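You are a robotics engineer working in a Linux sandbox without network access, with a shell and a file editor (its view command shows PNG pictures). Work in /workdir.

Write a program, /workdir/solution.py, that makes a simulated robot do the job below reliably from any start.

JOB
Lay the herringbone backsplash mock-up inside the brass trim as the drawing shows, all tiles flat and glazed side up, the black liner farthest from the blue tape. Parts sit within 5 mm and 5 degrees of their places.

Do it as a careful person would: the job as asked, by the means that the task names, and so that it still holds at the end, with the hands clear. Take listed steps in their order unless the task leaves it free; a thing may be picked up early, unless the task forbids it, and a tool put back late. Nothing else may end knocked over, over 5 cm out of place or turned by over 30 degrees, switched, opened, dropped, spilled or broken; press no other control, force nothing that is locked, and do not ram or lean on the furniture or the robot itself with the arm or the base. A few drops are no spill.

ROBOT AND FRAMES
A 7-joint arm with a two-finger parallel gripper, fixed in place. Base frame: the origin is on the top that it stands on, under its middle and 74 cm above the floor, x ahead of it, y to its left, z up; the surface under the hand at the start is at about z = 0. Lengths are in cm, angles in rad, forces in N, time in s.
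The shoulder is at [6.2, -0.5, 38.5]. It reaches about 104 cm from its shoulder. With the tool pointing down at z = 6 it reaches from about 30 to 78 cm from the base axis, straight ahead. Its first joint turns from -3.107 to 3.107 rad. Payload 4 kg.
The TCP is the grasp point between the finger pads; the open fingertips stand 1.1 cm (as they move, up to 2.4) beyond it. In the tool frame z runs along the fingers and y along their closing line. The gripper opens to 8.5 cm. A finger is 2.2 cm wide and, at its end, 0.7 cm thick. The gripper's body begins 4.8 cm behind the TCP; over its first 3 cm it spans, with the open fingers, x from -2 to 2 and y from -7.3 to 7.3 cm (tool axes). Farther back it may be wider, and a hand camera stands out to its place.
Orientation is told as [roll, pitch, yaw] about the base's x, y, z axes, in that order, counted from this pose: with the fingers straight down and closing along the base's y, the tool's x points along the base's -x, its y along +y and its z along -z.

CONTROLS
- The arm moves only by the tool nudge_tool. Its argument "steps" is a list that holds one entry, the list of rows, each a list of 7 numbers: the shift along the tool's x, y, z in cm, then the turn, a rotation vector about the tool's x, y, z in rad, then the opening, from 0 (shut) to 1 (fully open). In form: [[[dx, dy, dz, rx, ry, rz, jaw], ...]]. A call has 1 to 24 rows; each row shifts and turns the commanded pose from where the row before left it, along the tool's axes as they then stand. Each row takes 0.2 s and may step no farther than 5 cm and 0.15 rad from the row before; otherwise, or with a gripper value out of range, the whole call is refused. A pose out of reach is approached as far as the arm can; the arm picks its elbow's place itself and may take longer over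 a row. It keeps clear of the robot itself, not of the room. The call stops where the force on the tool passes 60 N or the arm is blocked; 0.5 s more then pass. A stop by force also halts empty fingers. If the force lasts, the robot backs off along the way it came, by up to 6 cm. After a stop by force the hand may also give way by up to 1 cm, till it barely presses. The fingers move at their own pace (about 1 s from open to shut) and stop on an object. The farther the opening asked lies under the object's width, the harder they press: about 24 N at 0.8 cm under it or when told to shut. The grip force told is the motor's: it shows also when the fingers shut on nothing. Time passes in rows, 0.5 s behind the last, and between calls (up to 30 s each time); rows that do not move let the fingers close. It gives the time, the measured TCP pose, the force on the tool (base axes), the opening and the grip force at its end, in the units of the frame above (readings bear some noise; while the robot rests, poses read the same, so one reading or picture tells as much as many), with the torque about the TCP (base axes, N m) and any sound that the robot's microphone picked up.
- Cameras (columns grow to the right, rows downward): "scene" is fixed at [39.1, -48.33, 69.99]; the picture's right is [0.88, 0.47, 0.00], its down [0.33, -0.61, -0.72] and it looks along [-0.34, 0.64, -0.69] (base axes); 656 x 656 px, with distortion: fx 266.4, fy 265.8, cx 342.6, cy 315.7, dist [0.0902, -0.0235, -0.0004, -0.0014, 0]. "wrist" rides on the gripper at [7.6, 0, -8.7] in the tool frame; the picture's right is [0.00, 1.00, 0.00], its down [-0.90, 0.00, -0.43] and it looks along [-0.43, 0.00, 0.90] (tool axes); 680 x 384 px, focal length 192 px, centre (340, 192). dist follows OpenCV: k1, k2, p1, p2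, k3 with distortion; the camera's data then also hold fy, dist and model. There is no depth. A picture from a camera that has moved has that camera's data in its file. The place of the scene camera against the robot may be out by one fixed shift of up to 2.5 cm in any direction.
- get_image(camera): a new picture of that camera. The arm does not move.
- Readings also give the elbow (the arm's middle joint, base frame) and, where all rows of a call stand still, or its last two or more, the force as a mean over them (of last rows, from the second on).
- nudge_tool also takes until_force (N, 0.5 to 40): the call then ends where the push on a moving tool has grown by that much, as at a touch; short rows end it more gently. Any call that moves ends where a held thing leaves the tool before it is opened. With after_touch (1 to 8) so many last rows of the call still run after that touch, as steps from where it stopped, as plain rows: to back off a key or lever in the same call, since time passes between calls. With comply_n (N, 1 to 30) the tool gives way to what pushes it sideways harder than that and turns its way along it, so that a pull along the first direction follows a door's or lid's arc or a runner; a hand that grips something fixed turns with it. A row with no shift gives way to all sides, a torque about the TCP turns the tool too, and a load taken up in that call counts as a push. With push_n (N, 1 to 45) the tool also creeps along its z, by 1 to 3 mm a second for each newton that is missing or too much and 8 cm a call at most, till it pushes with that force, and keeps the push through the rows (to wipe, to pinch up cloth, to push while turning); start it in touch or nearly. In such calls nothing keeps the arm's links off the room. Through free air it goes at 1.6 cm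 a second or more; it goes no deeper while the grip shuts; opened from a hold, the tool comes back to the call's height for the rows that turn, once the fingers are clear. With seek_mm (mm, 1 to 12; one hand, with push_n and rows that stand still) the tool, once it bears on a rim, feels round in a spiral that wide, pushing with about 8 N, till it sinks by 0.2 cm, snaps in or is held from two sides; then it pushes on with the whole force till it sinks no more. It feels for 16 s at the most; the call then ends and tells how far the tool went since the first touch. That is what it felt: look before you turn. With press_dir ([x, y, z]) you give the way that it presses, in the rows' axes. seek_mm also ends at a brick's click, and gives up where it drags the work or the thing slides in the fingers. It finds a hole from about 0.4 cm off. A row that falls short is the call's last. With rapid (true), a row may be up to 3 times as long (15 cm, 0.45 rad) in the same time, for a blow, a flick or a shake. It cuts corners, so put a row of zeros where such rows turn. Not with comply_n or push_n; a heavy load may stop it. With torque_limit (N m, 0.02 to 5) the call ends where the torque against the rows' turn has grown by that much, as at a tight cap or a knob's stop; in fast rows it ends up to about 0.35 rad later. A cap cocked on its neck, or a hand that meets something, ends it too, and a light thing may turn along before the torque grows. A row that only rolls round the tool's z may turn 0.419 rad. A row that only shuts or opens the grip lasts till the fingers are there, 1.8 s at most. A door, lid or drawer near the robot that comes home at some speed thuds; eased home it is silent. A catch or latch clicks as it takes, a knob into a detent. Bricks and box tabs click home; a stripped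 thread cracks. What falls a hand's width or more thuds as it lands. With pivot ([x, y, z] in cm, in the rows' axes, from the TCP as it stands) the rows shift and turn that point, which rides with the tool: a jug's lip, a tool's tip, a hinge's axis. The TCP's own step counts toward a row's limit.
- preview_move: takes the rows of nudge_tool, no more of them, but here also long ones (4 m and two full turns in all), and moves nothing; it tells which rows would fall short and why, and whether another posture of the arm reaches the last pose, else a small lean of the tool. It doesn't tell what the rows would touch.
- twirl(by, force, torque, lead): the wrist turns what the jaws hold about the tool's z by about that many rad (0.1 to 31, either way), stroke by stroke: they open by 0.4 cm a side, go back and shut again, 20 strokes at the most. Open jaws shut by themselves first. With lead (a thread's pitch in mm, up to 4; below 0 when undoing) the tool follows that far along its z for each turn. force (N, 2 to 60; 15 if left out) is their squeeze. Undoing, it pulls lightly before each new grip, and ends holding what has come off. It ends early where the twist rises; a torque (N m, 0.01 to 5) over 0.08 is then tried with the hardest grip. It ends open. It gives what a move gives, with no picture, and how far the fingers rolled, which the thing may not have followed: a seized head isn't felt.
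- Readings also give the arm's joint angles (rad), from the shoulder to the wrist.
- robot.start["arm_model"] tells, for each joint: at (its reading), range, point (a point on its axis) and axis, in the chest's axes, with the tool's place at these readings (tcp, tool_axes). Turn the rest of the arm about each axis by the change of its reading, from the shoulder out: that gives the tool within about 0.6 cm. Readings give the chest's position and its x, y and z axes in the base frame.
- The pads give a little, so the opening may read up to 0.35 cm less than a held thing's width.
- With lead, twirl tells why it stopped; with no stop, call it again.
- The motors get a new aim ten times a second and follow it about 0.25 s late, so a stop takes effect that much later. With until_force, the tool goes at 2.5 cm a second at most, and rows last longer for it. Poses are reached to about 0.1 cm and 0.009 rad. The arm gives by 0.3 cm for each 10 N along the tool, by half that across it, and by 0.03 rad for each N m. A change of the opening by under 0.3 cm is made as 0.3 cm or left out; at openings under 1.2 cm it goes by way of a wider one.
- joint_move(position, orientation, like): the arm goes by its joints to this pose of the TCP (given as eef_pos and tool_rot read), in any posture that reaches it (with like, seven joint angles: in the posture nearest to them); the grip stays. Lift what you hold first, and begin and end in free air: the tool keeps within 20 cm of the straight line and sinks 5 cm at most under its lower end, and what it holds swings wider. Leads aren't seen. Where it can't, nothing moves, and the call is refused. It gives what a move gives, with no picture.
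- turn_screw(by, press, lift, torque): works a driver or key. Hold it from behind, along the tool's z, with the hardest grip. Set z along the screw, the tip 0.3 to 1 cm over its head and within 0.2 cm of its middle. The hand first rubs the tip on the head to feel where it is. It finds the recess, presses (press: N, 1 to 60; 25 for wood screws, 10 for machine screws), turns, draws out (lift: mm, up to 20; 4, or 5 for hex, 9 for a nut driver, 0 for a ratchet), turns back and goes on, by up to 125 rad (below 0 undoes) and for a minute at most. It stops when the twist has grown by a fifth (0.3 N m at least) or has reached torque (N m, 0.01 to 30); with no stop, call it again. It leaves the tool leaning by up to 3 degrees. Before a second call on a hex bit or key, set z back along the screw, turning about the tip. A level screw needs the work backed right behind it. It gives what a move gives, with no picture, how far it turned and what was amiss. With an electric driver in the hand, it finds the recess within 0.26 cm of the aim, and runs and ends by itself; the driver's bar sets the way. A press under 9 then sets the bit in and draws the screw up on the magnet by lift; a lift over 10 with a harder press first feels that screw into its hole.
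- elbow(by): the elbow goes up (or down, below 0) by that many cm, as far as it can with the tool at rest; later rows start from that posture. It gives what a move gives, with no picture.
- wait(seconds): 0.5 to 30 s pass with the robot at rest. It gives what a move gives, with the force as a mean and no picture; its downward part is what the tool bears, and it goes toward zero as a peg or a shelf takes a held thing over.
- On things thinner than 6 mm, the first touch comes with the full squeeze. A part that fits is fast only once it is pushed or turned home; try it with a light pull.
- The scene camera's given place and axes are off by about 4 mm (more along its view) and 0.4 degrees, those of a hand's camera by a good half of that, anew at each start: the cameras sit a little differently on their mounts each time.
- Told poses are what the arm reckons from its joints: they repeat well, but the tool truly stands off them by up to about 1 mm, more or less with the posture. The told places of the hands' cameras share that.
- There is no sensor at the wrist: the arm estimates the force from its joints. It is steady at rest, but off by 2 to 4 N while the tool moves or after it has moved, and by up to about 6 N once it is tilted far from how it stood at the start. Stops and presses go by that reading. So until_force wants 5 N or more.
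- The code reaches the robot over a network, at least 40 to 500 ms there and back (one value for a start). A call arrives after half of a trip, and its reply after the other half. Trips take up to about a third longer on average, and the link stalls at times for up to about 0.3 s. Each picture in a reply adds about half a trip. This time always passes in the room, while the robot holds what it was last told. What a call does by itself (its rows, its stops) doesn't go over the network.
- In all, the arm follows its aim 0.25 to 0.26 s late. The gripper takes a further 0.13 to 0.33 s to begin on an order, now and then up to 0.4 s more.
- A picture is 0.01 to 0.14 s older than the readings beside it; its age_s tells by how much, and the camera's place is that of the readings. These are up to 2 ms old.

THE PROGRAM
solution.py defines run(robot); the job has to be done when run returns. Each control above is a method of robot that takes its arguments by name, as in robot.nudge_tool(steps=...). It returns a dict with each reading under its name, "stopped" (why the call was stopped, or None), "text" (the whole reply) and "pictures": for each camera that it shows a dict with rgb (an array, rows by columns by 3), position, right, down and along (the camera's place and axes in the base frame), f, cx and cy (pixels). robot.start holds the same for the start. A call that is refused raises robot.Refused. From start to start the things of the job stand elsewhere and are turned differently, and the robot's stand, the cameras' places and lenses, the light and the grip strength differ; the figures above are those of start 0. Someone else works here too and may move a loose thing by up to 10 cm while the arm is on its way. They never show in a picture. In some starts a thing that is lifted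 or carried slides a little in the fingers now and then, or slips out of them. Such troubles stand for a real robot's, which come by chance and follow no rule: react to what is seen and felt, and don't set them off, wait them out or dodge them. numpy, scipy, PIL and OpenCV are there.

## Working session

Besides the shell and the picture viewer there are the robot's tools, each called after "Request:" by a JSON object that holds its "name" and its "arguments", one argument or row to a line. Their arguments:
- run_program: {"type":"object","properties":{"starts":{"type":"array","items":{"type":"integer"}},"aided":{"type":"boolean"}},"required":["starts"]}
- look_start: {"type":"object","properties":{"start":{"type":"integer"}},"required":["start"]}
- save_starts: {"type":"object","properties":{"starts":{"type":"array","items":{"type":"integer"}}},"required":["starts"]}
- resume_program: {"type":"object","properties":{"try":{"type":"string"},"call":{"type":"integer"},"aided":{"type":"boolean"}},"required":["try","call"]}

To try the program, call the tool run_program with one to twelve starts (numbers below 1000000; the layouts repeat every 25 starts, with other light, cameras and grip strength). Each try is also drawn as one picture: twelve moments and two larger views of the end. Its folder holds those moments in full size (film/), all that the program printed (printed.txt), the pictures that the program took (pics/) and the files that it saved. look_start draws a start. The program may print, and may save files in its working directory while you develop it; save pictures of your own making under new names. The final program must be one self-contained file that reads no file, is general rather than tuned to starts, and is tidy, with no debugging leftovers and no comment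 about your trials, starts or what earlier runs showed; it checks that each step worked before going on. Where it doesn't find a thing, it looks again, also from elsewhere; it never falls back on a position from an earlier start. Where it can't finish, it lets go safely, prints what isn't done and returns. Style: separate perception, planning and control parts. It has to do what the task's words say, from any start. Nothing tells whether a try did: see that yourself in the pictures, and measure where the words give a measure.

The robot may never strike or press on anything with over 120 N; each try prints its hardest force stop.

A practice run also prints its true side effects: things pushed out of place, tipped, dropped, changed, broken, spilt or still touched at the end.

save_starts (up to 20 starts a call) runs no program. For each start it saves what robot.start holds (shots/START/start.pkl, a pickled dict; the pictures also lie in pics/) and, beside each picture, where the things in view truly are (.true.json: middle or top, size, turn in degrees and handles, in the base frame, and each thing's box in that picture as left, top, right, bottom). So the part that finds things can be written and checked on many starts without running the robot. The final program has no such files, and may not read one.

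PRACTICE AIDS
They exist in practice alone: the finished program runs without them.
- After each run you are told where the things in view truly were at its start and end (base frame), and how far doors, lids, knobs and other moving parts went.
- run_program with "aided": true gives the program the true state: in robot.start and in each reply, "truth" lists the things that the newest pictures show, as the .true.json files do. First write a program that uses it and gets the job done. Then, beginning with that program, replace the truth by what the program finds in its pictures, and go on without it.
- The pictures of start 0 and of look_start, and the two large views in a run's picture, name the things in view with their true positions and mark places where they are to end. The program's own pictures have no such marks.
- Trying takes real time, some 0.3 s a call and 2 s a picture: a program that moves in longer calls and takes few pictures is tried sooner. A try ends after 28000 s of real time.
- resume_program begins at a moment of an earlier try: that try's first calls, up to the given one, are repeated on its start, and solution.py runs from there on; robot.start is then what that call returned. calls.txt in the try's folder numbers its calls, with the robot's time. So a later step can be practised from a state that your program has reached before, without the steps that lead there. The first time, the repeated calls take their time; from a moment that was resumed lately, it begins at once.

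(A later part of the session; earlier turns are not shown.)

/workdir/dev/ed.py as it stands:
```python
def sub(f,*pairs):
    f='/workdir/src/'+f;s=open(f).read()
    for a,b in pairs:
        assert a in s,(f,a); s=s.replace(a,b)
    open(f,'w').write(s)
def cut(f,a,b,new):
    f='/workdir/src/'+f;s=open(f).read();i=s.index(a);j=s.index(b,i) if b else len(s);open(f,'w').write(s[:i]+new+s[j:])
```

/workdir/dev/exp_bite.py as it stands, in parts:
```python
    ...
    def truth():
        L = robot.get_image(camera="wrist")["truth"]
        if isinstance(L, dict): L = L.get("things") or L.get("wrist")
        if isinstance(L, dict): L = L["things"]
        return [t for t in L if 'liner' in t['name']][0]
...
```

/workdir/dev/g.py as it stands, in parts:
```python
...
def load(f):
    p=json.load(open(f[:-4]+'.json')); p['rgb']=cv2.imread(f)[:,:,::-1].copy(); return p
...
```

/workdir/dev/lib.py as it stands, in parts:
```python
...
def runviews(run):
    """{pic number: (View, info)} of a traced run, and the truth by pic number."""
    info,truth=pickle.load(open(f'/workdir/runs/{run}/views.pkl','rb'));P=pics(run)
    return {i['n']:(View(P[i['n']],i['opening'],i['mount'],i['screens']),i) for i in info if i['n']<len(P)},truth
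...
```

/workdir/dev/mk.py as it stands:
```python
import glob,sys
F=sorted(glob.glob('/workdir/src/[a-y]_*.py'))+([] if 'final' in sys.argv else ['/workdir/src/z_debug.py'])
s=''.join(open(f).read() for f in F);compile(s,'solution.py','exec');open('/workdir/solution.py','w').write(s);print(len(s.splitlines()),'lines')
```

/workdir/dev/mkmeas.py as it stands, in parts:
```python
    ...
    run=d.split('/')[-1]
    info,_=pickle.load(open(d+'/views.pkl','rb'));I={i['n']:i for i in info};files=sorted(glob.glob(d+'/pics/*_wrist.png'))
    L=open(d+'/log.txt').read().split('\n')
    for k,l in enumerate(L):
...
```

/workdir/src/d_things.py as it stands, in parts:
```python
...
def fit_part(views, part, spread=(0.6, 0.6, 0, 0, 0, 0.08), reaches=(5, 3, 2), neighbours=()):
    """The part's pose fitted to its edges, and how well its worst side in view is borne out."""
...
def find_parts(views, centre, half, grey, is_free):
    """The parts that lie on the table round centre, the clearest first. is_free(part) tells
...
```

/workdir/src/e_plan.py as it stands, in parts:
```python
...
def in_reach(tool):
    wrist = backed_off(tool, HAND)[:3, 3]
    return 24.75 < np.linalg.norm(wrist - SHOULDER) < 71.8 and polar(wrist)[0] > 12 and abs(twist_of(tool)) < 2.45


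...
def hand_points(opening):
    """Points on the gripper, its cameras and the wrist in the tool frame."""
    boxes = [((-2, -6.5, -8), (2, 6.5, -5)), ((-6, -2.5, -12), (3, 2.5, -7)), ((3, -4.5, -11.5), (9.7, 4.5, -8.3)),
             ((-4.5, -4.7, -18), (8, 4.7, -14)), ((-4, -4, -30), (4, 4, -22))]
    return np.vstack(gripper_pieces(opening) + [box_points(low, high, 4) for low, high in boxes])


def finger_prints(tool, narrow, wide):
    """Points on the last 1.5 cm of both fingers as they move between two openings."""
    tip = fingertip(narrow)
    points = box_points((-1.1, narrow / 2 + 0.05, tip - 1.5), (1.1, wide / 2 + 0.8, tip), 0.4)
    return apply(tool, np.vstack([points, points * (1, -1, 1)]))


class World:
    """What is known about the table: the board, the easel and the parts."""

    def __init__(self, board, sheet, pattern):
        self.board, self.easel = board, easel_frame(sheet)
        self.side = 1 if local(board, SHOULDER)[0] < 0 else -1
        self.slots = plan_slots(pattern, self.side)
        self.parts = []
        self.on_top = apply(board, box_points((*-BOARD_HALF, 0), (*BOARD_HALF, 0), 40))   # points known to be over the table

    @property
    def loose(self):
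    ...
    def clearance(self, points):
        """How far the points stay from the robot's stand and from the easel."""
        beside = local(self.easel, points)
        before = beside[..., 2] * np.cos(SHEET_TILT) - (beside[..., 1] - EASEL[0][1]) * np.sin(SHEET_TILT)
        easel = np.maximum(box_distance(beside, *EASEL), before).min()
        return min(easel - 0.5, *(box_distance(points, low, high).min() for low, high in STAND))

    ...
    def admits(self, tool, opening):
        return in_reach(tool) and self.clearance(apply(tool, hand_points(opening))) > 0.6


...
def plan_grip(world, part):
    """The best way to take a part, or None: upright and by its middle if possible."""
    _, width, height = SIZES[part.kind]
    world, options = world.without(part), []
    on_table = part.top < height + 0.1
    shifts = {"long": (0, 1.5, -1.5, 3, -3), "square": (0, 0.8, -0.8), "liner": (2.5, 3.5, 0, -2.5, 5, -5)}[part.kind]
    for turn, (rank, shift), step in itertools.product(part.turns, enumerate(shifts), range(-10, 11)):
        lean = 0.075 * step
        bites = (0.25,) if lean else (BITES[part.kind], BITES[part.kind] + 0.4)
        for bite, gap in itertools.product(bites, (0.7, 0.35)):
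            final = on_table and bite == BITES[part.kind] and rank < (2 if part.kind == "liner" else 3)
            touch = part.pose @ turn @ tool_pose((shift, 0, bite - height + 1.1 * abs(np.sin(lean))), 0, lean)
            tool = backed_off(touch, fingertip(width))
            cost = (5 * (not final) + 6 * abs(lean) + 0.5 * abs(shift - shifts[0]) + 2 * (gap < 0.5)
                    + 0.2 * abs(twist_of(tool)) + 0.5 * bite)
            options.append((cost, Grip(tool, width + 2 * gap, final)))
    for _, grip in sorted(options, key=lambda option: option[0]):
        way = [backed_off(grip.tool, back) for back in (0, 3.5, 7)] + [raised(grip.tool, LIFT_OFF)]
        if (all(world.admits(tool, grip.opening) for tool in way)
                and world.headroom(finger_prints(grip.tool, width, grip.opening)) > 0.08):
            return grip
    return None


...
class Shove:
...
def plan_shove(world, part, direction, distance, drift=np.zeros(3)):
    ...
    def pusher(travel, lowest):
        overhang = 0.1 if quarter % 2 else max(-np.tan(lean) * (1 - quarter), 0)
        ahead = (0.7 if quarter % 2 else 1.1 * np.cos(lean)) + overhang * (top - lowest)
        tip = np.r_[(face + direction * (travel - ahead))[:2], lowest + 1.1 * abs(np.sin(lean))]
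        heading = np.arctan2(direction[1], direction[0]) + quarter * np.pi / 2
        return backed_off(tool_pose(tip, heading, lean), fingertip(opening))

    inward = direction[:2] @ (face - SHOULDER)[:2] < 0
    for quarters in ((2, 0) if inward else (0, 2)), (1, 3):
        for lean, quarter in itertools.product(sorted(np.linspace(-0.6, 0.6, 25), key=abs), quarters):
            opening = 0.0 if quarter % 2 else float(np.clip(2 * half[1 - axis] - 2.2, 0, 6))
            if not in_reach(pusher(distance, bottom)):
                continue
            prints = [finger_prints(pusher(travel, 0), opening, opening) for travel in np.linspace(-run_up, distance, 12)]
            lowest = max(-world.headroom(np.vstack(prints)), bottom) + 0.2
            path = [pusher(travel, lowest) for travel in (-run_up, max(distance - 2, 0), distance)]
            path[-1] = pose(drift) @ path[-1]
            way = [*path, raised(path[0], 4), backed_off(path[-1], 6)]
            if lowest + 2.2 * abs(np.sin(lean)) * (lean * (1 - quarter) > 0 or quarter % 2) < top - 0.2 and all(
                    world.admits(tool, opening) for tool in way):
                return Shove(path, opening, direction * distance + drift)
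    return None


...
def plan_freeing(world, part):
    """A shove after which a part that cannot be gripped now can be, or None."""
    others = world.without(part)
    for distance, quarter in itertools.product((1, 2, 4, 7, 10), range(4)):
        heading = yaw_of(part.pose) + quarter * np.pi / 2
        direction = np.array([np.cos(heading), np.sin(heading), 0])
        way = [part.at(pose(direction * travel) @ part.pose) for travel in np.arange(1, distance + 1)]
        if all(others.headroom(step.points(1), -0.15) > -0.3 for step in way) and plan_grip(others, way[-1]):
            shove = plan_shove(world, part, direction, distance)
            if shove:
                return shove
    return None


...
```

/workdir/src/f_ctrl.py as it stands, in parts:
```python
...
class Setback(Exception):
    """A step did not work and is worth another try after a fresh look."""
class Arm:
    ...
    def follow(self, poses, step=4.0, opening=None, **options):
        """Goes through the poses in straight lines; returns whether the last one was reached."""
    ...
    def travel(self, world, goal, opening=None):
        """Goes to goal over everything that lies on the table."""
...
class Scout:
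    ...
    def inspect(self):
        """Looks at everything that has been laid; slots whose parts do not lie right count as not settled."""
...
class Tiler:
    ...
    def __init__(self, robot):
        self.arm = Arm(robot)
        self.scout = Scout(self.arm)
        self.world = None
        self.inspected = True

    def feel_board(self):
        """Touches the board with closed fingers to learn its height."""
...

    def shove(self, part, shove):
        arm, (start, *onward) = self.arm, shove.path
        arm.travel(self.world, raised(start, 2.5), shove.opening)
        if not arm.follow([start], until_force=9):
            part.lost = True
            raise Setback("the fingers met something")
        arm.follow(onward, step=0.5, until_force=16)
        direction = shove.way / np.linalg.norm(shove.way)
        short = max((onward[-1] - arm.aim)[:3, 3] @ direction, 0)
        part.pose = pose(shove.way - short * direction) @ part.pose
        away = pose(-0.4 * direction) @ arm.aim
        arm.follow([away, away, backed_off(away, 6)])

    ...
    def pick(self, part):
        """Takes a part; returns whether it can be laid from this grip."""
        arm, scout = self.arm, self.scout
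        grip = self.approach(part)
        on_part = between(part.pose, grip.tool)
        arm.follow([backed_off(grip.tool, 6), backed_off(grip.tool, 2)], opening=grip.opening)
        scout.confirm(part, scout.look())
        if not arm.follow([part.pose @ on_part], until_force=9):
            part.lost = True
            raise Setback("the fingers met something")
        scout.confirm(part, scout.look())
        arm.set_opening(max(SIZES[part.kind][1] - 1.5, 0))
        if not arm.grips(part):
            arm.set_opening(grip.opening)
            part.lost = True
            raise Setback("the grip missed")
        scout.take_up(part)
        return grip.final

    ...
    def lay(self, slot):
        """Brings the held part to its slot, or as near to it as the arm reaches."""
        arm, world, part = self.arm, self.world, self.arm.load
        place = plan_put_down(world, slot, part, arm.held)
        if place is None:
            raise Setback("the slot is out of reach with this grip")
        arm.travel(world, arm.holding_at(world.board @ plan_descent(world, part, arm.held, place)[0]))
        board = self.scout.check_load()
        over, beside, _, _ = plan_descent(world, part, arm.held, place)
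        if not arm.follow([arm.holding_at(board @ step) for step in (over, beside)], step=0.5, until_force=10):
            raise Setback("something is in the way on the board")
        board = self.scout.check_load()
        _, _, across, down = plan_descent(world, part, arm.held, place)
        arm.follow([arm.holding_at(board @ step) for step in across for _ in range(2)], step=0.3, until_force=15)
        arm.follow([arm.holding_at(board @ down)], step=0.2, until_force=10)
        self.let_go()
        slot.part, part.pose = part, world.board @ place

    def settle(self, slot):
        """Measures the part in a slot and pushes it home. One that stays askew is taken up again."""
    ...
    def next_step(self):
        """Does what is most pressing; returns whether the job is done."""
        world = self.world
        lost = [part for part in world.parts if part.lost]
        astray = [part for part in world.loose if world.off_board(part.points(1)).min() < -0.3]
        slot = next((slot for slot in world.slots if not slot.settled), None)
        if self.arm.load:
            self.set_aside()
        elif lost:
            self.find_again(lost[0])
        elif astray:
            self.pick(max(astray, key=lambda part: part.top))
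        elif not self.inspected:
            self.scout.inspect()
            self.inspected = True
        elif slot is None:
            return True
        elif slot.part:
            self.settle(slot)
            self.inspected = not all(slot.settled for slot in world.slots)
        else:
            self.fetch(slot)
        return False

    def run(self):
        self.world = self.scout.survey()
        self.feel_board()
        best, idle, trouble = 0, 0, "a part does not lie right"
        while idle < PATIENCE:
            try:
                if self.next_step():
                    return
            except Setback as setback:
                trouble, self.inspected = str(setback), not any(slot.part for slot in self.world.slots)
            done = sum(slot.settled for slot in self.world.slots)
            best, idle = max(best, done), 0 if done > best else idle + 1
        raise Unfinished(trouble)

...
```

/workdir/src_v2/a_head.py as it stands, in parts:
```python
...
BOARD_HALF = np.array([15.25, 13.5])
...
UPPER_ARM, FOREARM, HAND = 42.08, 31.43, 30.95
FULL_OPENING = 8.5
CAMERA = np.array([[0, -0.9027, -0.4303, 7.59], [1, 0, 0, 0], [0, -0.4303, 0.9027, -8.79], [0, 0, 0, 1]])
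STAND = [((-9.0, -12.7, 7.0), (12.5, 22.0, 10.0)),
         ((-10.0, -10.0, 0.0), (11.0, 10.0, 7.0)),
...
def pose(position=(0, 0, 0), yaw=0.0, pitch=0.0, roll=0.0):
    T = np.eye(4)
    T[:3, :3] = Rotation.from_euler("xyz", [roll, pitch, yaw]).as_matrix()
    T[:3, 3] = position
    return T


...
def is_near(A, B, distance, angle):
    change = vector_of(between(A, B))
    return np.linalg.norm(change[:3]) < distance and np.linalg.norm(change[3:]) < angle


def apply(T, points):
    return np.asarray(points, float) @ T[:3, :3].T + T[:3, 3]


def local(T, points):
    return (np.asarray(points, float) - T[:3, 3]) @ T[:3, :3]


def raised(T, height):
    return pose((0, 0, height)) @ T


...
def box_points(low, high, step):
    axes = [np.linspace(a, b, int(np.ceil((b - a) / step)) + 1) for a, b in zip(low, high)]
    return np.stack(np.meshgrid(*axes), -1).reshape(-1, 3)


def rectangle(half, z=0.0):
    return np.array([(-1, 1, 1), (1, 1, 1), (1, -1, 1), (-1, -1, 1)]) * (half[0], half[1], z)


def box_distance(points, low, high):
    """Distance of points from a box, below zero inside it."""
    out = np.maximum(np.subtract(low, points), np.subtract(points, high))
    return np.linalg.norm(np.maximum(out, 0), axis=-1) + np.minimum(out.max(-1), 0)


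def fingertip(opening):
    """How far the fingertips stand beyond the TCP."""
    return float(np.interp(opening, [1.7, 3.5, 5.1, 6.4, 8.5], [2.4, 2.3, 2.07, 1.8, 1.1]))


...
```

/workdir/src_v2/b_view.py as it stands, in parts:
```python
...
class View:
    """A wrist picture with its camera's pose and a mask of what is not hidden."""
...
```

```bash
cd /workdir/dev && cat > t23.py <<'E'
from lib import *
from multiprocessing import Pool
cv2.setNumThreads(1)
def one(d):
    run=d.split('/')[-1];info,_=pickle.load(open(d+'/views.pkl','rb'));files=sorted(glob.glob(d+'/pics/*_wrist.png'))
    L=open(d+'/log.txt').read();n=int([l for l in L[:L.index('>take_stock')].split('\n') if ' pic ' in l][-1].split()[-1])
    i=info[n+1];vs=[View(load(files[k]),8.5,i['mount'],i['screens']) for k in range(1,n+1)]
    P=find_parts(vs,(20,0),80,i['grey'],lambda p:box_distance(local(i['board'],p.pose[:3,3])[:2],-BOARD_HALF,BOARD_HALF)>0)
    T=[t for t in truth(int(run[-3:])) if 'draw' not in t['name'] and ('tile' in t['name'] or 'liner' in t['name'])]
    e=[min(np.linalg.norm(p.pose[:2,3]-t['centre'][:2]) for p in P) for t in T]
    s=[fit_part(vs,p)[1] for p in P if p.colour=='white']
    return '%s:%d/%d e%.2f ws%.2f'%(run[-3:],len(P),len(T),max(e),min(s))
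with Pool(2) as P: print('; '.join(P.map(one,sorted(glob.glob('/workdir/runs/01[67]_*')))))
E
OMP_NUM_THREADS=1 python3 t23.py; grep -v -E ' pic |register' ../runs/017_start201/log.txt | grep -B24 -m1 '=measured <-0.3[5-9] 6' | head -19 | cut -c1-130
```

```text
103:13/13 e0.34 ws0.81; 110:13/13 e0.35 ws0.74; 114:13/13 e0.36 ws0.85; 201:13/13 e0.27 ws0.88; 202:13/13 e0.19 ws0.71; 205:13/13 e0.31 ws0.79; 206:13/13 e0.35 ws0.87; 207:13/13 e0.29 ws0.89; 208:13/13 e0.32 ws0.73; 209:13/13 e0.17 ws0.88; 211:13/13 e0.49 ws0.75; 212:13/13 e0.35 ws0.32; 213:13/13 e0.35 ws0.78
  #353 nudge t527 2 [35.37, -15.18, 7.01] F [2.0, -0.0, -1.0] o 5.13 j 0.0 0.0 0.1 0.8  
  #354 joint t530  [42.05, 1.32, 7.06] F [2.0, 0.0, -2.0] o 5.13 j 0.0 -0.0 0.2 0.2  
  #355 joint t532  [39.34, 20.48, 7.05] F [1.0, -1.0, -0.0] o 5.13 j 0.0 -0.0 0.3 -0.5  
  #356 nudge t533 2 [39.23, 20.46, 5.68] F [0.0, -1.0, -2.0] o 5.13 j -0.0 -0.0 0.3 -0.5  
>check_load
   fit <0.00 -0.00 0.01|-0.0 -0.5 0.0> 0.79
=held <-0.07 -0.01 1.17|0.0 0.2 0.0> on board <-0.48 7.39 3.21|0.2 0.2 90.4>
  #358 nudge t535 4 [39.07, 20.47, 4.63] F [1.0, -1.0, 1.0] o 5.13 j 0.0 -0.0 0.2 -0.5  
>check_load
   fit <0.01 0.00 0.01|0.0 -0.3 0.0> 0.79
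=held <-0.07 -0.01 1.17|0.0 0.2 0.0> on board <-0.44 7.22 2.21|-0.0 0.1 90.1>
  #360 nudge t537 4 [38.67, 20.09, 4.63] F [3.0, -0.0, -2.0] o 5.13 j 0.0 -0.0 0.2 -0.5  
  #361 nudge t538 1 [38.66, 20.09, 4.63] F [4.0, 0.0, -2.0] o 5.13 j 0.0 -0.0 0.2 -0.5  
>let_go
  #362 nudge t539 1 [38.55, 20.02, 4.62] F [1.0, -1.0, -2.0] o 5.96 j 0.0 -0.0 0.2 -0.5  
  #363 nudge t540 3 [38.6, 19.96, 10.69] F [1.0, -1.0, -0.0] o 5.96 j 0.0 -0.0 0.4 -0.5  
>settle slot white-square<0.03 6.88 1.20|0.0 0.0 0.0>
>measure white-square<38.76 20.02 2.49|0.0 0.0 -0.1>
  #364 nudge t542 2 [38.6, 19.97, 10.66] F [1.0, -1.0, -1.0] o 8.51 j 0.0 -0.0 0.4 -0.5  
```

```bash
cd /workdir/dev && python3 - <<'E'
from ed import *
sub('a_head.py',("FULL_OPENING = 8.5\n","FULL_OPENING = 8.5\nTIP_THICKNESS, TIP_LENGTH, FINGER_THICKNESS = 0.7, 0.55, 1.25     # a finger is thinner at its very end\n"))
cut('e_plan.py','def finger_prints(','class World:','''def finger_prints(tool, narrow, wide):
    """Points on the last 1.5 cm of both fingers as they move between two openings."""
    tip = fingertip(narrow)
    points = np.vstack([box_points((-1.15, narrow / 2 + 0.05, tip - 1.5), (1.15, wide / 2 + thickness + 0.05, end), 0.4)
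                        for thickness, end in ((TIP_THICKNESS, tip), (FINGER_THICKNESS, tip - TIP_LENGTH))])
    return apply(tool, np.vstack([points, points * (1, -1, 1)]))


''')
sub('e_plan.py',
("""        self.parts = []
        self.on_top = apply(board, box_points((*-BOARD_HALF, 0), (*BOARD_HALF, 0), 40))   # points known to be over the table
""","""        self.parts = []
        self.on_top = apply(board, rectangle(BOARD_HALF))     # points known to be over the table
        self.blocked = []                                     # poses of the tool at which it met something
"""),
("""        return in_reach(tool) and self.clearance(apply(tool, hand_points(opening))) > 0.6
""","""        return (in_reach(tool) and self.clearance(apply(tool, hand_points(opening))) > 0.6
                and not any(is_near(tool, blocked, 0.7, 0.12) for blocked in self.blocked))
"""),
("itertools.product(bites, (0.7, 0.35)):","itertools.product(bites, (0.7, 0.35, 0.2)):"),
("+ 2 * (gap < 0.5)\n","+ 6 * (0.7 - gap)\n"),
("""        overhang = 0.1 if quarter % 2 else max(-np.tan(lean) * (1 - quarter), 0)
        ahead = (0.7 if quarter % 2 else 1.1 * np.cos(lean)) + overhang * (top - lowest)
""","""        if quarter % 2:
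            ahead = FINGER_THICKNESS if top - lowest > TIP_LENGTH else TIP_THICKNESS
        else:
            ahead = 1.1 * np.cos(lean) + max(-np.tan(lean) * (1 - quarter), 0) * (top - lowest)
"""),
("np.clip(2 * half[1 - axis] - 2.2, 0, 6)","np.clip(2 * (half[1 - axis] - FINGER_THICKNESS) - 0.7, 0, 6)"),
("""            path = [pusher(travel, lowest)""","""            if quarter % 2 and top - lowest < TIP_LENGTH + 0.25:
                lowest = max(lowest, top - TIP_LENGTH + 0.1)
            path = [pusher(travel, lowest)"""),
("""    for distance, quarter in itertools.product((1, 2, 4, 7, 10), range(4)):
""","""    quarters = (0, 2) if part.kind == "liner" else range(4)     # the liner would topple if pushed sideways
    for distance, quarter in itertools.product((1, 2, 4, 7, 10), quarters):
"""))
sub('f_ctrl.py',
("        self.inspected = True\n\n    def feel_board","        self.touched = False      # whether the hand has been at the laid parts since they were last inspected\n        self.in_doubt = False     # whether something has gone wrong since then\n\n    def feel_board"),
("""    def shove(self, part, shove):
        arm, (start, *onward) = self.arm, shove.path
        arm.travel(self.world, raised(start, 2.5), shove.opening)
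        if not arm.follow([start], until_force=9):
            part.lost = True
            raise Setback("the fingers met something")
""","""    def reach_down(self, part, tool):
        \"\"\"Lowers the fingers beside a part, stopping at a touch.\"\"\"
        if not self.arm.follow([tool], until_force=9):
            self.world.blocked.append(tool)
            part.lost = True
            raise Setback("the fingers met something")

    def shove(self, part, shove):
        arm, (start, *onward) = self.arm, shove.path
        arm.travel(self.world, raised(start, 2.5), shove.opening)
        self.touched = True
        self.reach_down(part, start)
"""),
("""        if not arm.follow([part.pose @ on_part], until_force=9):
            part.lost = True
            raise Setback("the fingers met something")
""","""        self.reach_down(part, part.pose @ on_part)
"""),
("        slot.part, part.pose = part, world.board @ place\n","        slot.part, part.pose, self.touched = part, world.board @ place, True\n"),
("""        elif not self.inspected:
            self.scout.inspect()
            self.inspected = True
""","""        elif self.in_doubt or (self.touched and slot is None):
            self.scout.inspect()
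            self.touched = self.in_doubt = False
"""),
("""            self.settle(slot)
            self.inspected = not all(slot.settled for slot in world.slots)
""","""            self.settle(slot)
"""),
("trouble, self.inspected = str(setback), not any(slot.part for slot in self.world.slots)","trouble, self.in_doubt = str(setback), any(slot.part for slot in self.world.slots)"))
E
grep -n "blocked" ../src/*.py | wc -l; timeout 500 python3 t10.py | tail -15 | cut -c1-260
```

```text
3
101 2.6 ['lo(20,-4):lean-0.30->[38.0, -7.0] (-47.3, 4)', 'lo(25,-12):lean-0.07->[28.0, -21.0] (-42.8, 3)', 'lo(44,2):lean0.00->[45.0, -2.0] (5.0, 3)', 'sq(22,71):lean0.07->[22.0, 61.0] (27.5, 3)'] ['5.5/-0.05']
103 4.2 ['lo(35,73):NONE True', 'lo(21,-2):lean-0.30->[32.0, -15.0] (-47.4, 3)', 'lo(13,-22):lean-0.07->[26.0, -22.0] (-45.8, 3)'] ['5.5/-0.05']
105 2.2 ['lo(-6,-21):lean-0.07->[1.0, -36.0] (1.5, 3)'] ['5.5/-0.05', '5.5/-0.05', '2.0/0.0', '2.0/0.0', '2.0/0.0']
106 2.0 ['lo(10,-19):lean-0.22->[11.0, -30.0] (2.7, 3)', 'sq(68,40):lean0.07->[61.0, 31.0] (39.4, 3)'] ['5.0/-0.05', '2.0/0.0']
113 2.1 ['lo(77,26):lean0.53->[65.0, 22.0] (15.7, 3)', 'lo(15,-18):lean-0.22->[6.0, -30.0] (2.4, 3)', 'li(48,5):lean0.00->[54.0, 18.0] (4.3, 3)'] ['5.0/-0.05', '2.0/0.0']
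114 2.9 ['lo(22,70):lean0.15->[22.0, 61.0] (21.4, 3)', 'lo(18,-16):lean-0.23->[28.0, -21.0] (2.9, 3)', 'sq(5,-15):lean-0.45->[9.0, -30.0] (1.1, 3)', 'sq(21,-8):lean-0.30->[29.0, -19.0] (3.2, 3)', 'li(30,32):lean0.00->[18.0, 46.0] (4.3, 3)'] ['12.0/-0.25', '4.5
117 1.4 [] ['10.5/-0.2', '8.5/-0.15', '3.0/0.0', '4.5/-0.05', '3.5/0.0', '2.0/0.0']
119 2.2 ['lo(17,-19):lean-0.07->[1.0, -33.0] (2.9, 3)', 'sq(79,21):lean0.22->[41.0, 24.0] (21.0, 5)'] ['5.0/-0.05', '2.0/0.0']
122 1.4 [] ['6.5/-0.1', '7.5/-0.1', '2.0/0.0', '4.5/0.0', '5.0/-0.05']
124 2.1 ['lo(16,-10):lean-0.45->[9.0, -36.0] (-0.7, 4)'] ['7.5/-0.15', '4.5/0.0', '5.5/-0.05']
```

```bash
cd /workdir && python3 dev/mk.py && wc -l solution.py src/*.py && cat src/f_ctrl.py
```

```text
1634 lines
  1634 solution.py
   178 src/a_head.py
   145 src/b_view.py
   166 src/c_fit.py
   172 src/d_things.py
   407 src/e_plan.py
   493 src/f_ctrl.py
    73 src/z_debug.py
  3268 total


# ----------------------------------------------------------------------------- control

SURVEY_HEIGHT = 38.0
TRAVEL_HEIGHT = 9.5
PATIENCE = 24         # steps in a row that may pass without a part coming to lie right
FIRST_STATIONS = [(33, 1.05, 0), (45, 1.05, 0.35), (45, 0, 0.35), (33, 0, 0), (33, -1.05, 0), (45, -1.05, 0.35)]
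OTHER_STATIONS = [(36, 1.7, 0.1), (58, 1.3, 0), (58, 0.55, 0.1), (58, -0.5, 0.1), (56, -1.2, 0), (36, -1.8, 0.1)]


class Unfinished(Exception):
    """The job cannot go on."""


class Setback(Exception):
    """A step did not work and is worth another try after a fresh look."""


class Arm:
    """Moves the tool to poses in the base frame. Keeps track of the pose last commanded (aim),
    of the part in the fingers (load) and of that part's pose in the tool frame (held)."""

    def __init__(self, robot):
        self.robot, self.reading = robot, robot.start
        self.aim = self.measured
        self.jaw = min(1.0, self.opening / FULL_OPENING)
        self.load = self.held = None

    @property
    def measured(self):
        return pose(self.reading["eef_pos"], *self.reading["tool_rot"][::-1]) @ np.diag([-1.0, 1, -1, 1])

    @property
    def opening(self):
        return self.reading["opening"]

    def grips(self, part):
        return abs(self.opening - SIZES[part.kind][1] + 0.1) < 0.35

    def holding_at(self, target):
        """The tool's pose that puts the load at target."""
        return target @ np.linalg.inv(self.held)

    def arrived(self, goal):
        """Takes in the reading after a move and tells whether the tool got to goal."""
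        there = not self.reading["stopped"] and is_near(goal, self.measured, 0.5, 0.04)
        self.aim = goal if there else self.measured
        if self.load:
            self.load.pose = self.aim @ self.held
            if not self.grips(self.load):
                self.load.lost, self.load = True, None
                raise Setback("a part slipped out of the fingers")
        return there

    def follow(self, poses, step=4.0, opening=None, **options):
        """Goes through the poses in straight lines; returns whether the last one was reached."""
        if opening is not None:
            self.jaw = min(1.0, opening / FULL_OPENING)
        path = [self.aim]
        for goal in poses:
            start, change = path[-1], vector_of(between(path[-1], goal))
            count = int(max(np.linalg.norm(change[:3]) / step, np.linalg.norm(change[3:]) / 0.14)) + 1
            path += [start @ motion(change * (index + 1) / count) for index in range(count)]
        for first in range(0, len(path) - 1, 24):
            stretch = path[first:first + 25]
            rows = [[*map(float, vector_of(between(a, b))), float(self.jaw)] for a, b in zip(stretch, stretch[1:])]
            self.reading = self.robot.nudge_tool(steps=[rows], **options)
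            if not self.arrived(stretch[-1]):
                return False
        return True

    def set_opening(self, opening):
        self.follow([self.aim], opening=opening)

    def swing(self, goal):
        """Goes to a pose in free air by the joints, which keeps the elbow up and the wrist untwisted."""
        angles = Rotation.from_matrix(goal[:3, :3] @ np.diag([-1.0, 1, -1])).as_euler("xyz")
        try:
            self.reading = self.robot.joint_move(position=goal[:3, 3].tolist(), orientation=angles.tolist(),
                                                 like=[float(angle) for angle in upright_posture(goal)])
        except self.robot.Refused:
            return False
        return self.arrived(goal)

    def travel(self, world, goal, opening=None):
        """Goes to goal over everything that lies on the table."""
        height, load = TRAVEL_HEIGHT, np.zeros((0, 3))
        if self.load:
            load = self.load.at(self.held).points(3)
            tops = [part.top for part in world.without(self.load).parts]
            height = max(tops + [world.board[2, 3] + TRIM_HEIGHT]) + 2.2 + load[:, 2].max()
        up, *arcs, down = plan_route(world, self.aim, goal, height, max(opening or 0, self.opening), load)
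        self.follow(up, opening=opening)
        for leg in arcs:
            if not (is_near(self.aim, leg[-1], 0.1, 0.01) or self.swing(leg[-1]) or self.follow(leg)):
                raise Setback("the arm did not get through")
        if not (is_near(self.aim, goal, 0.02, 0.002) or self.follow(down)):
            raise Setback("the arm did not get there")

    def picture(self):
        return self.robot.get_image(camera="wrist")["pictures"]["wrist"]


class Scout:
    """Takes the wrist camera round and keeps the world up to date."""

    def __init__(self, arm):
        self.arm = arm
        self.mount, self.screens = np.eye(4), []
        self.world = self.grey = None

    def look(self):
        view = View(self.arm.picture(), self.arm.opening, self.mount, self.screens)
        if not is_near(self.arm.aim, view.tool, 0.13, 0.011):
            self.arm.aim = view.tool
        return view

    def look_from(self, tool):
        self.arm.travel(self.world, tool, FULL_OPENING)
        return self.look()

    def look_from_above(self, stations):
        """Views from high up, at stations given as radius, azimuth and lean."""
        arm = self.arm
        if polar(arm.aim[:3, 3])[1] < 0:
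            stations = stations[::-1]
        tools = [tool_pose(around(radius, azimuth, SURVEY_HEIGHT), azimuth, lean) for radius, azimuth, lean in stations]
        if self.world:
            return [self.look_from(tool) for tool in tools]
        arm.follow([raised(arm.aim, max(SURVEY_HEIGHT + 1 - arm.aim[2, 3], 0))], opening=FULL_OPENING)
        return [self.look() for tool in tools if arm.swing(tool)]

    def look_at_board(self, turns=(1.5, -1.5)):
        """Close views of the board from several sides."""
        radius, azimuth = polar(self.world.board[:3, 3])
        return [self.look_from(tool_pose(around(max(radius, 28), azimuth, 17), azimuth + turn)) for turn in turns]

    def survey(self):
        """Finds the board, the drawing and the parts, and calibrates the camera on the trim."""
        views = self.look_from_above(FIRST_STATIONS)
        board = find_board(views)
        if board is None:
            views += self.look_from_above(OTHER_STATIONS)
            board = find_board(views)
        if board is None:
            raise Unfinished("the board was not found")
        board, self.mount, _ = calibrate(views, board)
        sheet, pattern = self.read_drawing(board, views)
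        self.screens = [easel_points(sheet)]
        self.world = world = World(board, sheet, pattern)
        views += self.look_at_board()
        world.board, self.mount, support = calibrate(views, board)
        if support < 0.6:
            raise Unfinished("the trim could not be measured")
        for view in views:
            view.calibrate(self.mount, self.screens)
        self.grey = board_grey(views, world.board)
        self.take_stock(views)
        world.on_top = np.vstack([world.on_top] + [part.points() for part in world.parts])
        return world

    def read_drawing(self, board, views):
        """Looks beyond the board from where a person would stand, then further round."""
        for turn, (y, lean) in itertools.product((0, 0.6, -0.6, 1.3, -1.3), ((2, 0.7), (8, 0.6), (15, 0.5))):
            spot = apply(board @ pose(yaw=turn), (0, y, SURVEY_HEIGHT))
            tool = tool_pose(spot, yaw_of(board) + np.pi / 2 + turn, lean)
            if in_reach(tool) and self.arm.swing(tool):
                views.append(self.look())
                found = find_drawing(views[-1])
                if found:
                    return found
        raise Unfinished("the drawing could not be read")

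    def on_table(self, part):
        return self.world.off_board(part.pose[:3, 3]) > 0 and self.world.clearance(part.pose[None, :3, 3]) > 0

    def take_stock(self, views):
        """Lists the parts that are still to be laid, looking again from elsewhere if some are missing."""
        world = self.world
        for again in (False, True):
            views = views + (self.look_from_above(OTHER_STATIONS) if again else [])
            open_slots = [slot for slot in world.slots if not slot.part]
            world.parts = [slot.part for slot in world.slots if slot.part]
            for part in find_parts(views, (20, 0), 80, self.grey, self.on_table):
                slot = next((slot for slot in open_slots if slot.takes(part)), None)
                if slot:
                    open_slots.remove(slot)
                    world.parts.append(part)
            if not open_slots:
                return

    def refresh(self, view, centre, half):
        """Updates the loose parts round centre; returns those that were seen."""
        found, seen = find_parts([view], centre, half, self.grey, self.on_table), []
        for reach in (2.5, 16):
            for new in list(found):
                known = [(np.linalg.norm(part.pose[:2, 3] - new.pose[:2, 3]), part) for part in self.world.loose
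                         if part.kind == new.kind and part not in seen and (reach < 5 or part.colour == new.colour)]
                distance, part = min(known, key=lambda option: option[0], default=(np.inf, None))
                if distance < reach:
                    part.pose = new.pose
                    seen.append(part)
                    found.remove(new)
        return seen

    def on_board(self, view):
        """The view with its camera moved so that the trim appears where the world has it."""
        board = self.world.board
        view.camera = board @ between(register(view, board, self.world.parts), view.camera)
        return view

    def fit(self, views, part):
        """Corrects the pose of a part that may lie askew; returns how well the pictures bear it out."""
        others = self.world.without(part)
        part.pose, support = fit_anyhow(views, part, others.parts)
        floor = others.floor(part.points(1), -0.4)
        if np.ptp(floor) < 0.2 and self.world.riding_side(part) is None:
            part.pose, support = fit_part(views, part.flat_on(floor.max()), (0.3, 0.3, 0, 0, 0, 0.03), (4, 2), others.parts)
        return support

    def measure(self, part):
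        """Looks at a part on the board from two sides."""
        views = [self.on_board(self.look_from(tool)) for tool in plan_views(self.world, part, self.arm.aim)]
        if not views or self.fit(views, part) < 0.35:
            part.lost = True
            raise Setback("a part is not where it was put")

    def inspect(self):
        """Looks at everything that has been laid; slots whose parts do not lie right count as not settled."""
        views = [self.on_board(view) for view in self.look_at_board((2.2, 0.75, -0.75, -2.2))]
        for slot in self.world.slots:
            if slot.part:
                known = slot.part.pose
                if self.fit(views, slot.part) < 0.35:
                    slot.part.pose, slot.settled = known, False
                else:
                    slot.settled = self.world.lies_right(slot)

    def locate(self, part):
        """Finds a lost part: near where it was, then on the board, and at last anywhere on the table."""
        world = self.world
        for centre, height in ((part.pose, 5), (part.pose, 15), (world.board, 12)):
            guess = part.at(centre).flat_on(0)
            views = [self.look_from(raised(tool, height)) for tool in plan_views(world, guess, self.arm.aim)]
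            found = find_stray(views, guess, world.without(part).parts, world.board, self.grey) if views else None
            if found is not None:
                part.pose, part.lost = found, False
                self.fit(views, part)
                return True
        self.take_stock(self.look_from_above(FIRST_STATIONS))
        return False

    def confirm(self, part, view):
        """Corrects the pose of a part that is about to be gripped, or reports that it has gone."""
        seen, support = fit_part([view], part, (0.4, 0.3, 0, 0, 0, 0.04), (8, 4, 2), self.world.without(part).parts)
        if support < 0.2:
            part.lost = True
            raise Setback("a part has been moved")
        part.pose = seen

    def take_up(self, part):
        """Measures how a part lies in the fingers that have just closed on it and centred it."""
        view = self.look()
        held = between(view.tool, part.turned_like(view.tool))
        centred = pose((held[0, 3], 0, held[2, 3]), 0, -np.arcsin(held[2, 0]), np.pi)
        part.pose, _ = fit_part([view], part.at(view.tool @ centred), (0.2, 0.05, 0, 0, 0, 0.005), (5, 3, 2))
        self.arm.load, self.arm.held = part, between(view.tool, part.pose)

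    def check_load(self):
        """Looks whether the held part has slid in the fingers; returns the board's pose in that view."""
        arm, view = self.arm, self.look()
        part = arm.load
        part.pose = view.tool @ arm.held
        sag = (0.02, 0.005, 0.002) if part.kind == "liner" else (0.25, 0.005, 0.04)
        seen, support = fit_part([view], part, (0.1, 0.02, *sag, 0.004), (12, 6, 3, 2))
        if np.abs(part.at(seen).points() - part.points()).max() > 0.2 and support > 0.3:
            part.pose, arm.held = seen, between(view.tool, seen)
        return register(view, self.world.board, self.world.parts)


class Tiler:
    """Does the job step by step and checks each step by sight or touch."""

    def __init__(self, robot):
        self.arm = Arm(robot)
        self.scout = Scout(self.arm)
        self.world = None
        self.touched = False      # whether the hand has been at the laid parts since they were last inspected
        self.in_doubt = False     # whether something has gone wrong since then

    def feel_board(self):
        """Touches the board with closed fingers to learn its height."""
        arm, board = self.arm, self.world.board
        radius, azimuth = polar(board[:3, 3])
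        touch = tool_pose(around(max(radius, 27), azimuth, board[2, 3] + fingertip(0)), azimuth)
        arm.travel(self.world, raised(touch, 0.5), 0)
        if not arm.follow([raised(touch, -0.6)], step=0.08, until_force=6):
            felt = self.scout.look().tool[2, 3] - fingertip(0)
            board[2, 3] = np.clip(felt, BOARD_TOP - 0.15, BOARD_TOP + 0.15)

    def reach_down(self, part, tool):
        """Lowers the fingers beside a part, stopping at a touch."""
        if not self.arm.follow([tool], until_force=9):
            self.world.blocked.append(tool)
            part.lost = True
            raise Setback("the fingers met something")

    def shove(self, part, shove):
        arm, (start, *onward) = self.arm, shove.path
        arm.travel(self.world, raised(start, 2.5), shove.opening)
        self.touched = True
        self.reach_down(part, start)
        arm.follow(onward, step=0.5, until_force=16)
        direction = shove.way / np.linalg.norm(shove.way)
        short = max((onward[-1] - arm.aim)[:3, 3] @ direction, 0)
        part.pose = pose(shove.way - short * direction) @ part.pose
        away = pose(-0.4 * direction) @ arm.aim
        arm.follow([away, away, backed_off(away, 6)])

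    def approach(self, part):
        """Brings the open fingers over a part, pushing it free first if need be; returns the grip."""
        arm, scout, world = self.arm, self.scout, self.world
        for _ in range(4):
            grip = plan_grip(world, part)
            if grip is None:
                if not scout.locate(part):
                    break
                freeing = None if plan_grip(world, part) else plan_freeing(world, part)
                if freeing:
                    self.shove(part, freeing)
                continue
            arm.travel(world, backed_off(grip.tool, 7), grip.opening)
            view = scout.look()
            if part not in scout.refresh(view, part.pose[:2, 3], 22):
                scout.confirm(part, view)
            better = plan_grip(world, part)
            if better and is_near(grip.tool, better.tool, 3, 0.3):
                return better
        raise Setback("a part cannot be gripped")

    def pick(self, part):
        """Takes a part; returns whether it can be laid from this grip."""
        arm, scout = self.arm, self.scout
        grip = self.approach(part)
        on_part = between(part.pose, grip.tool)
        arm.follow([backed_off(grip.tool, 6), backed_off(grip.tool, 2)], opening=grip.opening)
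        scout.confirm(part, scout.look())
        self.reach_down(part, part.pose @ on_part)
        scout.confirm(part, scout.look())
        arm.set_opening(max(SIZES[part.kind][1] - 1.5, 0))
        if not arm.grips(part):
            arm.set_opening(grip.opening)
            part.lost = True
            raise Setback("the grip missed")
        scout.take_up(part)
        return grip.final

    def let_go(self):
        arm = self.arm
        arm.load = None
        arm.set_opening(arm.opening + 0.8)
        arm.follow([backed_off(arm.aim, 2), backed_off(arm.aim, 6)])

    def set_aside(self):
        """Puts the held part down on a free spot of the table."""
        arm, part = self.arm, self.arm.load
        target = plan_rest(self.world, part, arm.held, arm.aim)
        if target is None:
            raise Unfinished("there is no room to set a part down")
        arm.travel(self.world, arm.holding_at(raised(target, 2)))
        self.scout.check_load()
        arm.follow([arm.holding_at(raised(target, 0.05))], until_force=8)
        self.let_go()
        part.pose = target

    def lay(self, slot):
        """Brings the held part to its slot, or as near to it as the arm reaches."""
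        arm, world, part = self.arm, self.world, self.arm.load
        place = plan_put_down(world, slot, part, arm.held)
        if place is None:
            raise Setback("the slot is out of reach with this grip")
        arm.travel(world, arm.holding_at(world.board @ plan_descent(world, part, arm.held, place)[0]))
        board = self.scout.check_load()
        over, beside, _, _ = plan_descent(world, part, arm.held, place)
        if not arm.follow([arm.holding_at(board @ step) for step in (over, beside)], step=0.5, until_force=10):
            raise Setback("something is in the way on the board")
        board = self.scout.check_load()
        _, _, across, down = plan_descent(world, part, arm.held, place)
        arm.follow([arm.holding_at(board @ step) for step in across for _ in range(2)], step=0.3, until_force=15)
        arm.follow([arm.holding_at(board @ down)], step=0.2, until_force=10)
        self.let_go()
        slot.part, part.pose, self.touched = part, world.board @ place, True

    def settle(self, slot):
        """Measures the part in a slot and pushes it home. One that stays askew is taken up again."""
        world, part = self.world, slot.part
        self.scout.measure(part)
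        for attempt in range(4):
            shove = None if attempt > 1 and world.lies_right(slot) else plan_correction(world, slot)
            if shove is None:
                break
            self.shove(part, shove)
            self.scout.measure(part)
        if not world.lies_right(slot) and plan_grip(world, part):
            slot.part = None
            raise Setback("a part does not go home")
        slot.settled = True

    def find_again(self, part):
        """Finds a lost part, and counts it as laid if it lies by the next open slot."""
        world = self.world
        for slot in world.slots:
            if slot.part is part:
                slot.part, slot.settled = None, False
        slot = next(slot for slot in world.slots if not slot.part)
        if self.scout.locate(part) and slot.takes(part) and world.lies_near(slot, part):
            slot.part = part

    def fetch(self, slot):
        """Lays the loose part that is easiest to bring to a slot, or sets it down for a better grip."""
        def effort(part):
            grip = plan_grip(world, part)
            return grip is None, not (grip and grip.final), np.linalg.norm(part.pose[:2, 3] - world.board[:2, 3])

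        world = self.world
        parts = [part for part in world.loose if slot.takes(part)]
        if not parts:
            self.scout.take_stock(self.scout.look_from_above(FIRST_STATIONS))
            raise Setback("a part is missing")
        if self.pick(min(parts, key=effort)):
            self.lay(slot)

    def next_step(self):
        """Does what is most pressing; returns whether the job is done."""
        world = self.world
        lost = [part for part in world.parts if part.lost]
        astray = [part for part in world.loose if world.off_board(part.points(1)).min() < -0.3]
        slot = next((slot for slot in world.slots if not slot.settled), None)
        if self.arm.load:
            self.set_aside()
        elif lost:
            self.find_again(lost[0])
        elif astray:
            self.pick(max(astray, key=lambda part: part.top))
        elif self.in_doubt or (self.touched and slot is None):
            self.scout.inspect()
            self.touched = self.in_doubt = False
        elif slot is None:
            return True
        elif slot.part:
            self.settle(slot)
        else:
            self.fetch(slot)
        return False

    def run(self):
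        self.world = self.scout.survey()
        self.feel_board()
        best, idle, trouble = 0, 0, "a part does not lie right"
        while idle < PATIENCE:
            try:
                if self.next_step():
                    return
            except Setback as setback:
                trouble, self.in_doubt = str(setback), any(slot.part for slot in self.world.slots)
            done = sum(slot.settled for slot in self.world.slots)
            best, idle = max(best, done), 0 if done > best else idle + 1
        raise Unfinished(trouble)

    def leave(self):
        """Sets down what is in the fingers and takes the hand away, up from the work."""
        arm = self.arm
        if arm.load:
            try:
                self.set_aside()
            except (Setback, Unfinished):
                if arm.load:
                    arm.follow([raised(arm.aim, SIZES[arm.load.kind][2] - arm.load.top)], until_force=8)
                    self.let_go()
        arm.follow([backed_off(arm.aim, 3), raised(backed_off(arm.aim, 3), max(22 - arm.aim[2, 3], 0))])


def run(robot):
    tiler = Tiler(robot)
    try:
        tiler.run()
    except (Unfinished, Setback) as trouble:
        print(f"Not finished: {trouble}.")
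        for slot in tiler.world.slots if tiler.world else []:
            if not (slot.part and tiler.world.lies_right(slot)):
                print(f"Not in place: {slot}.")
    tiler.leave()
```

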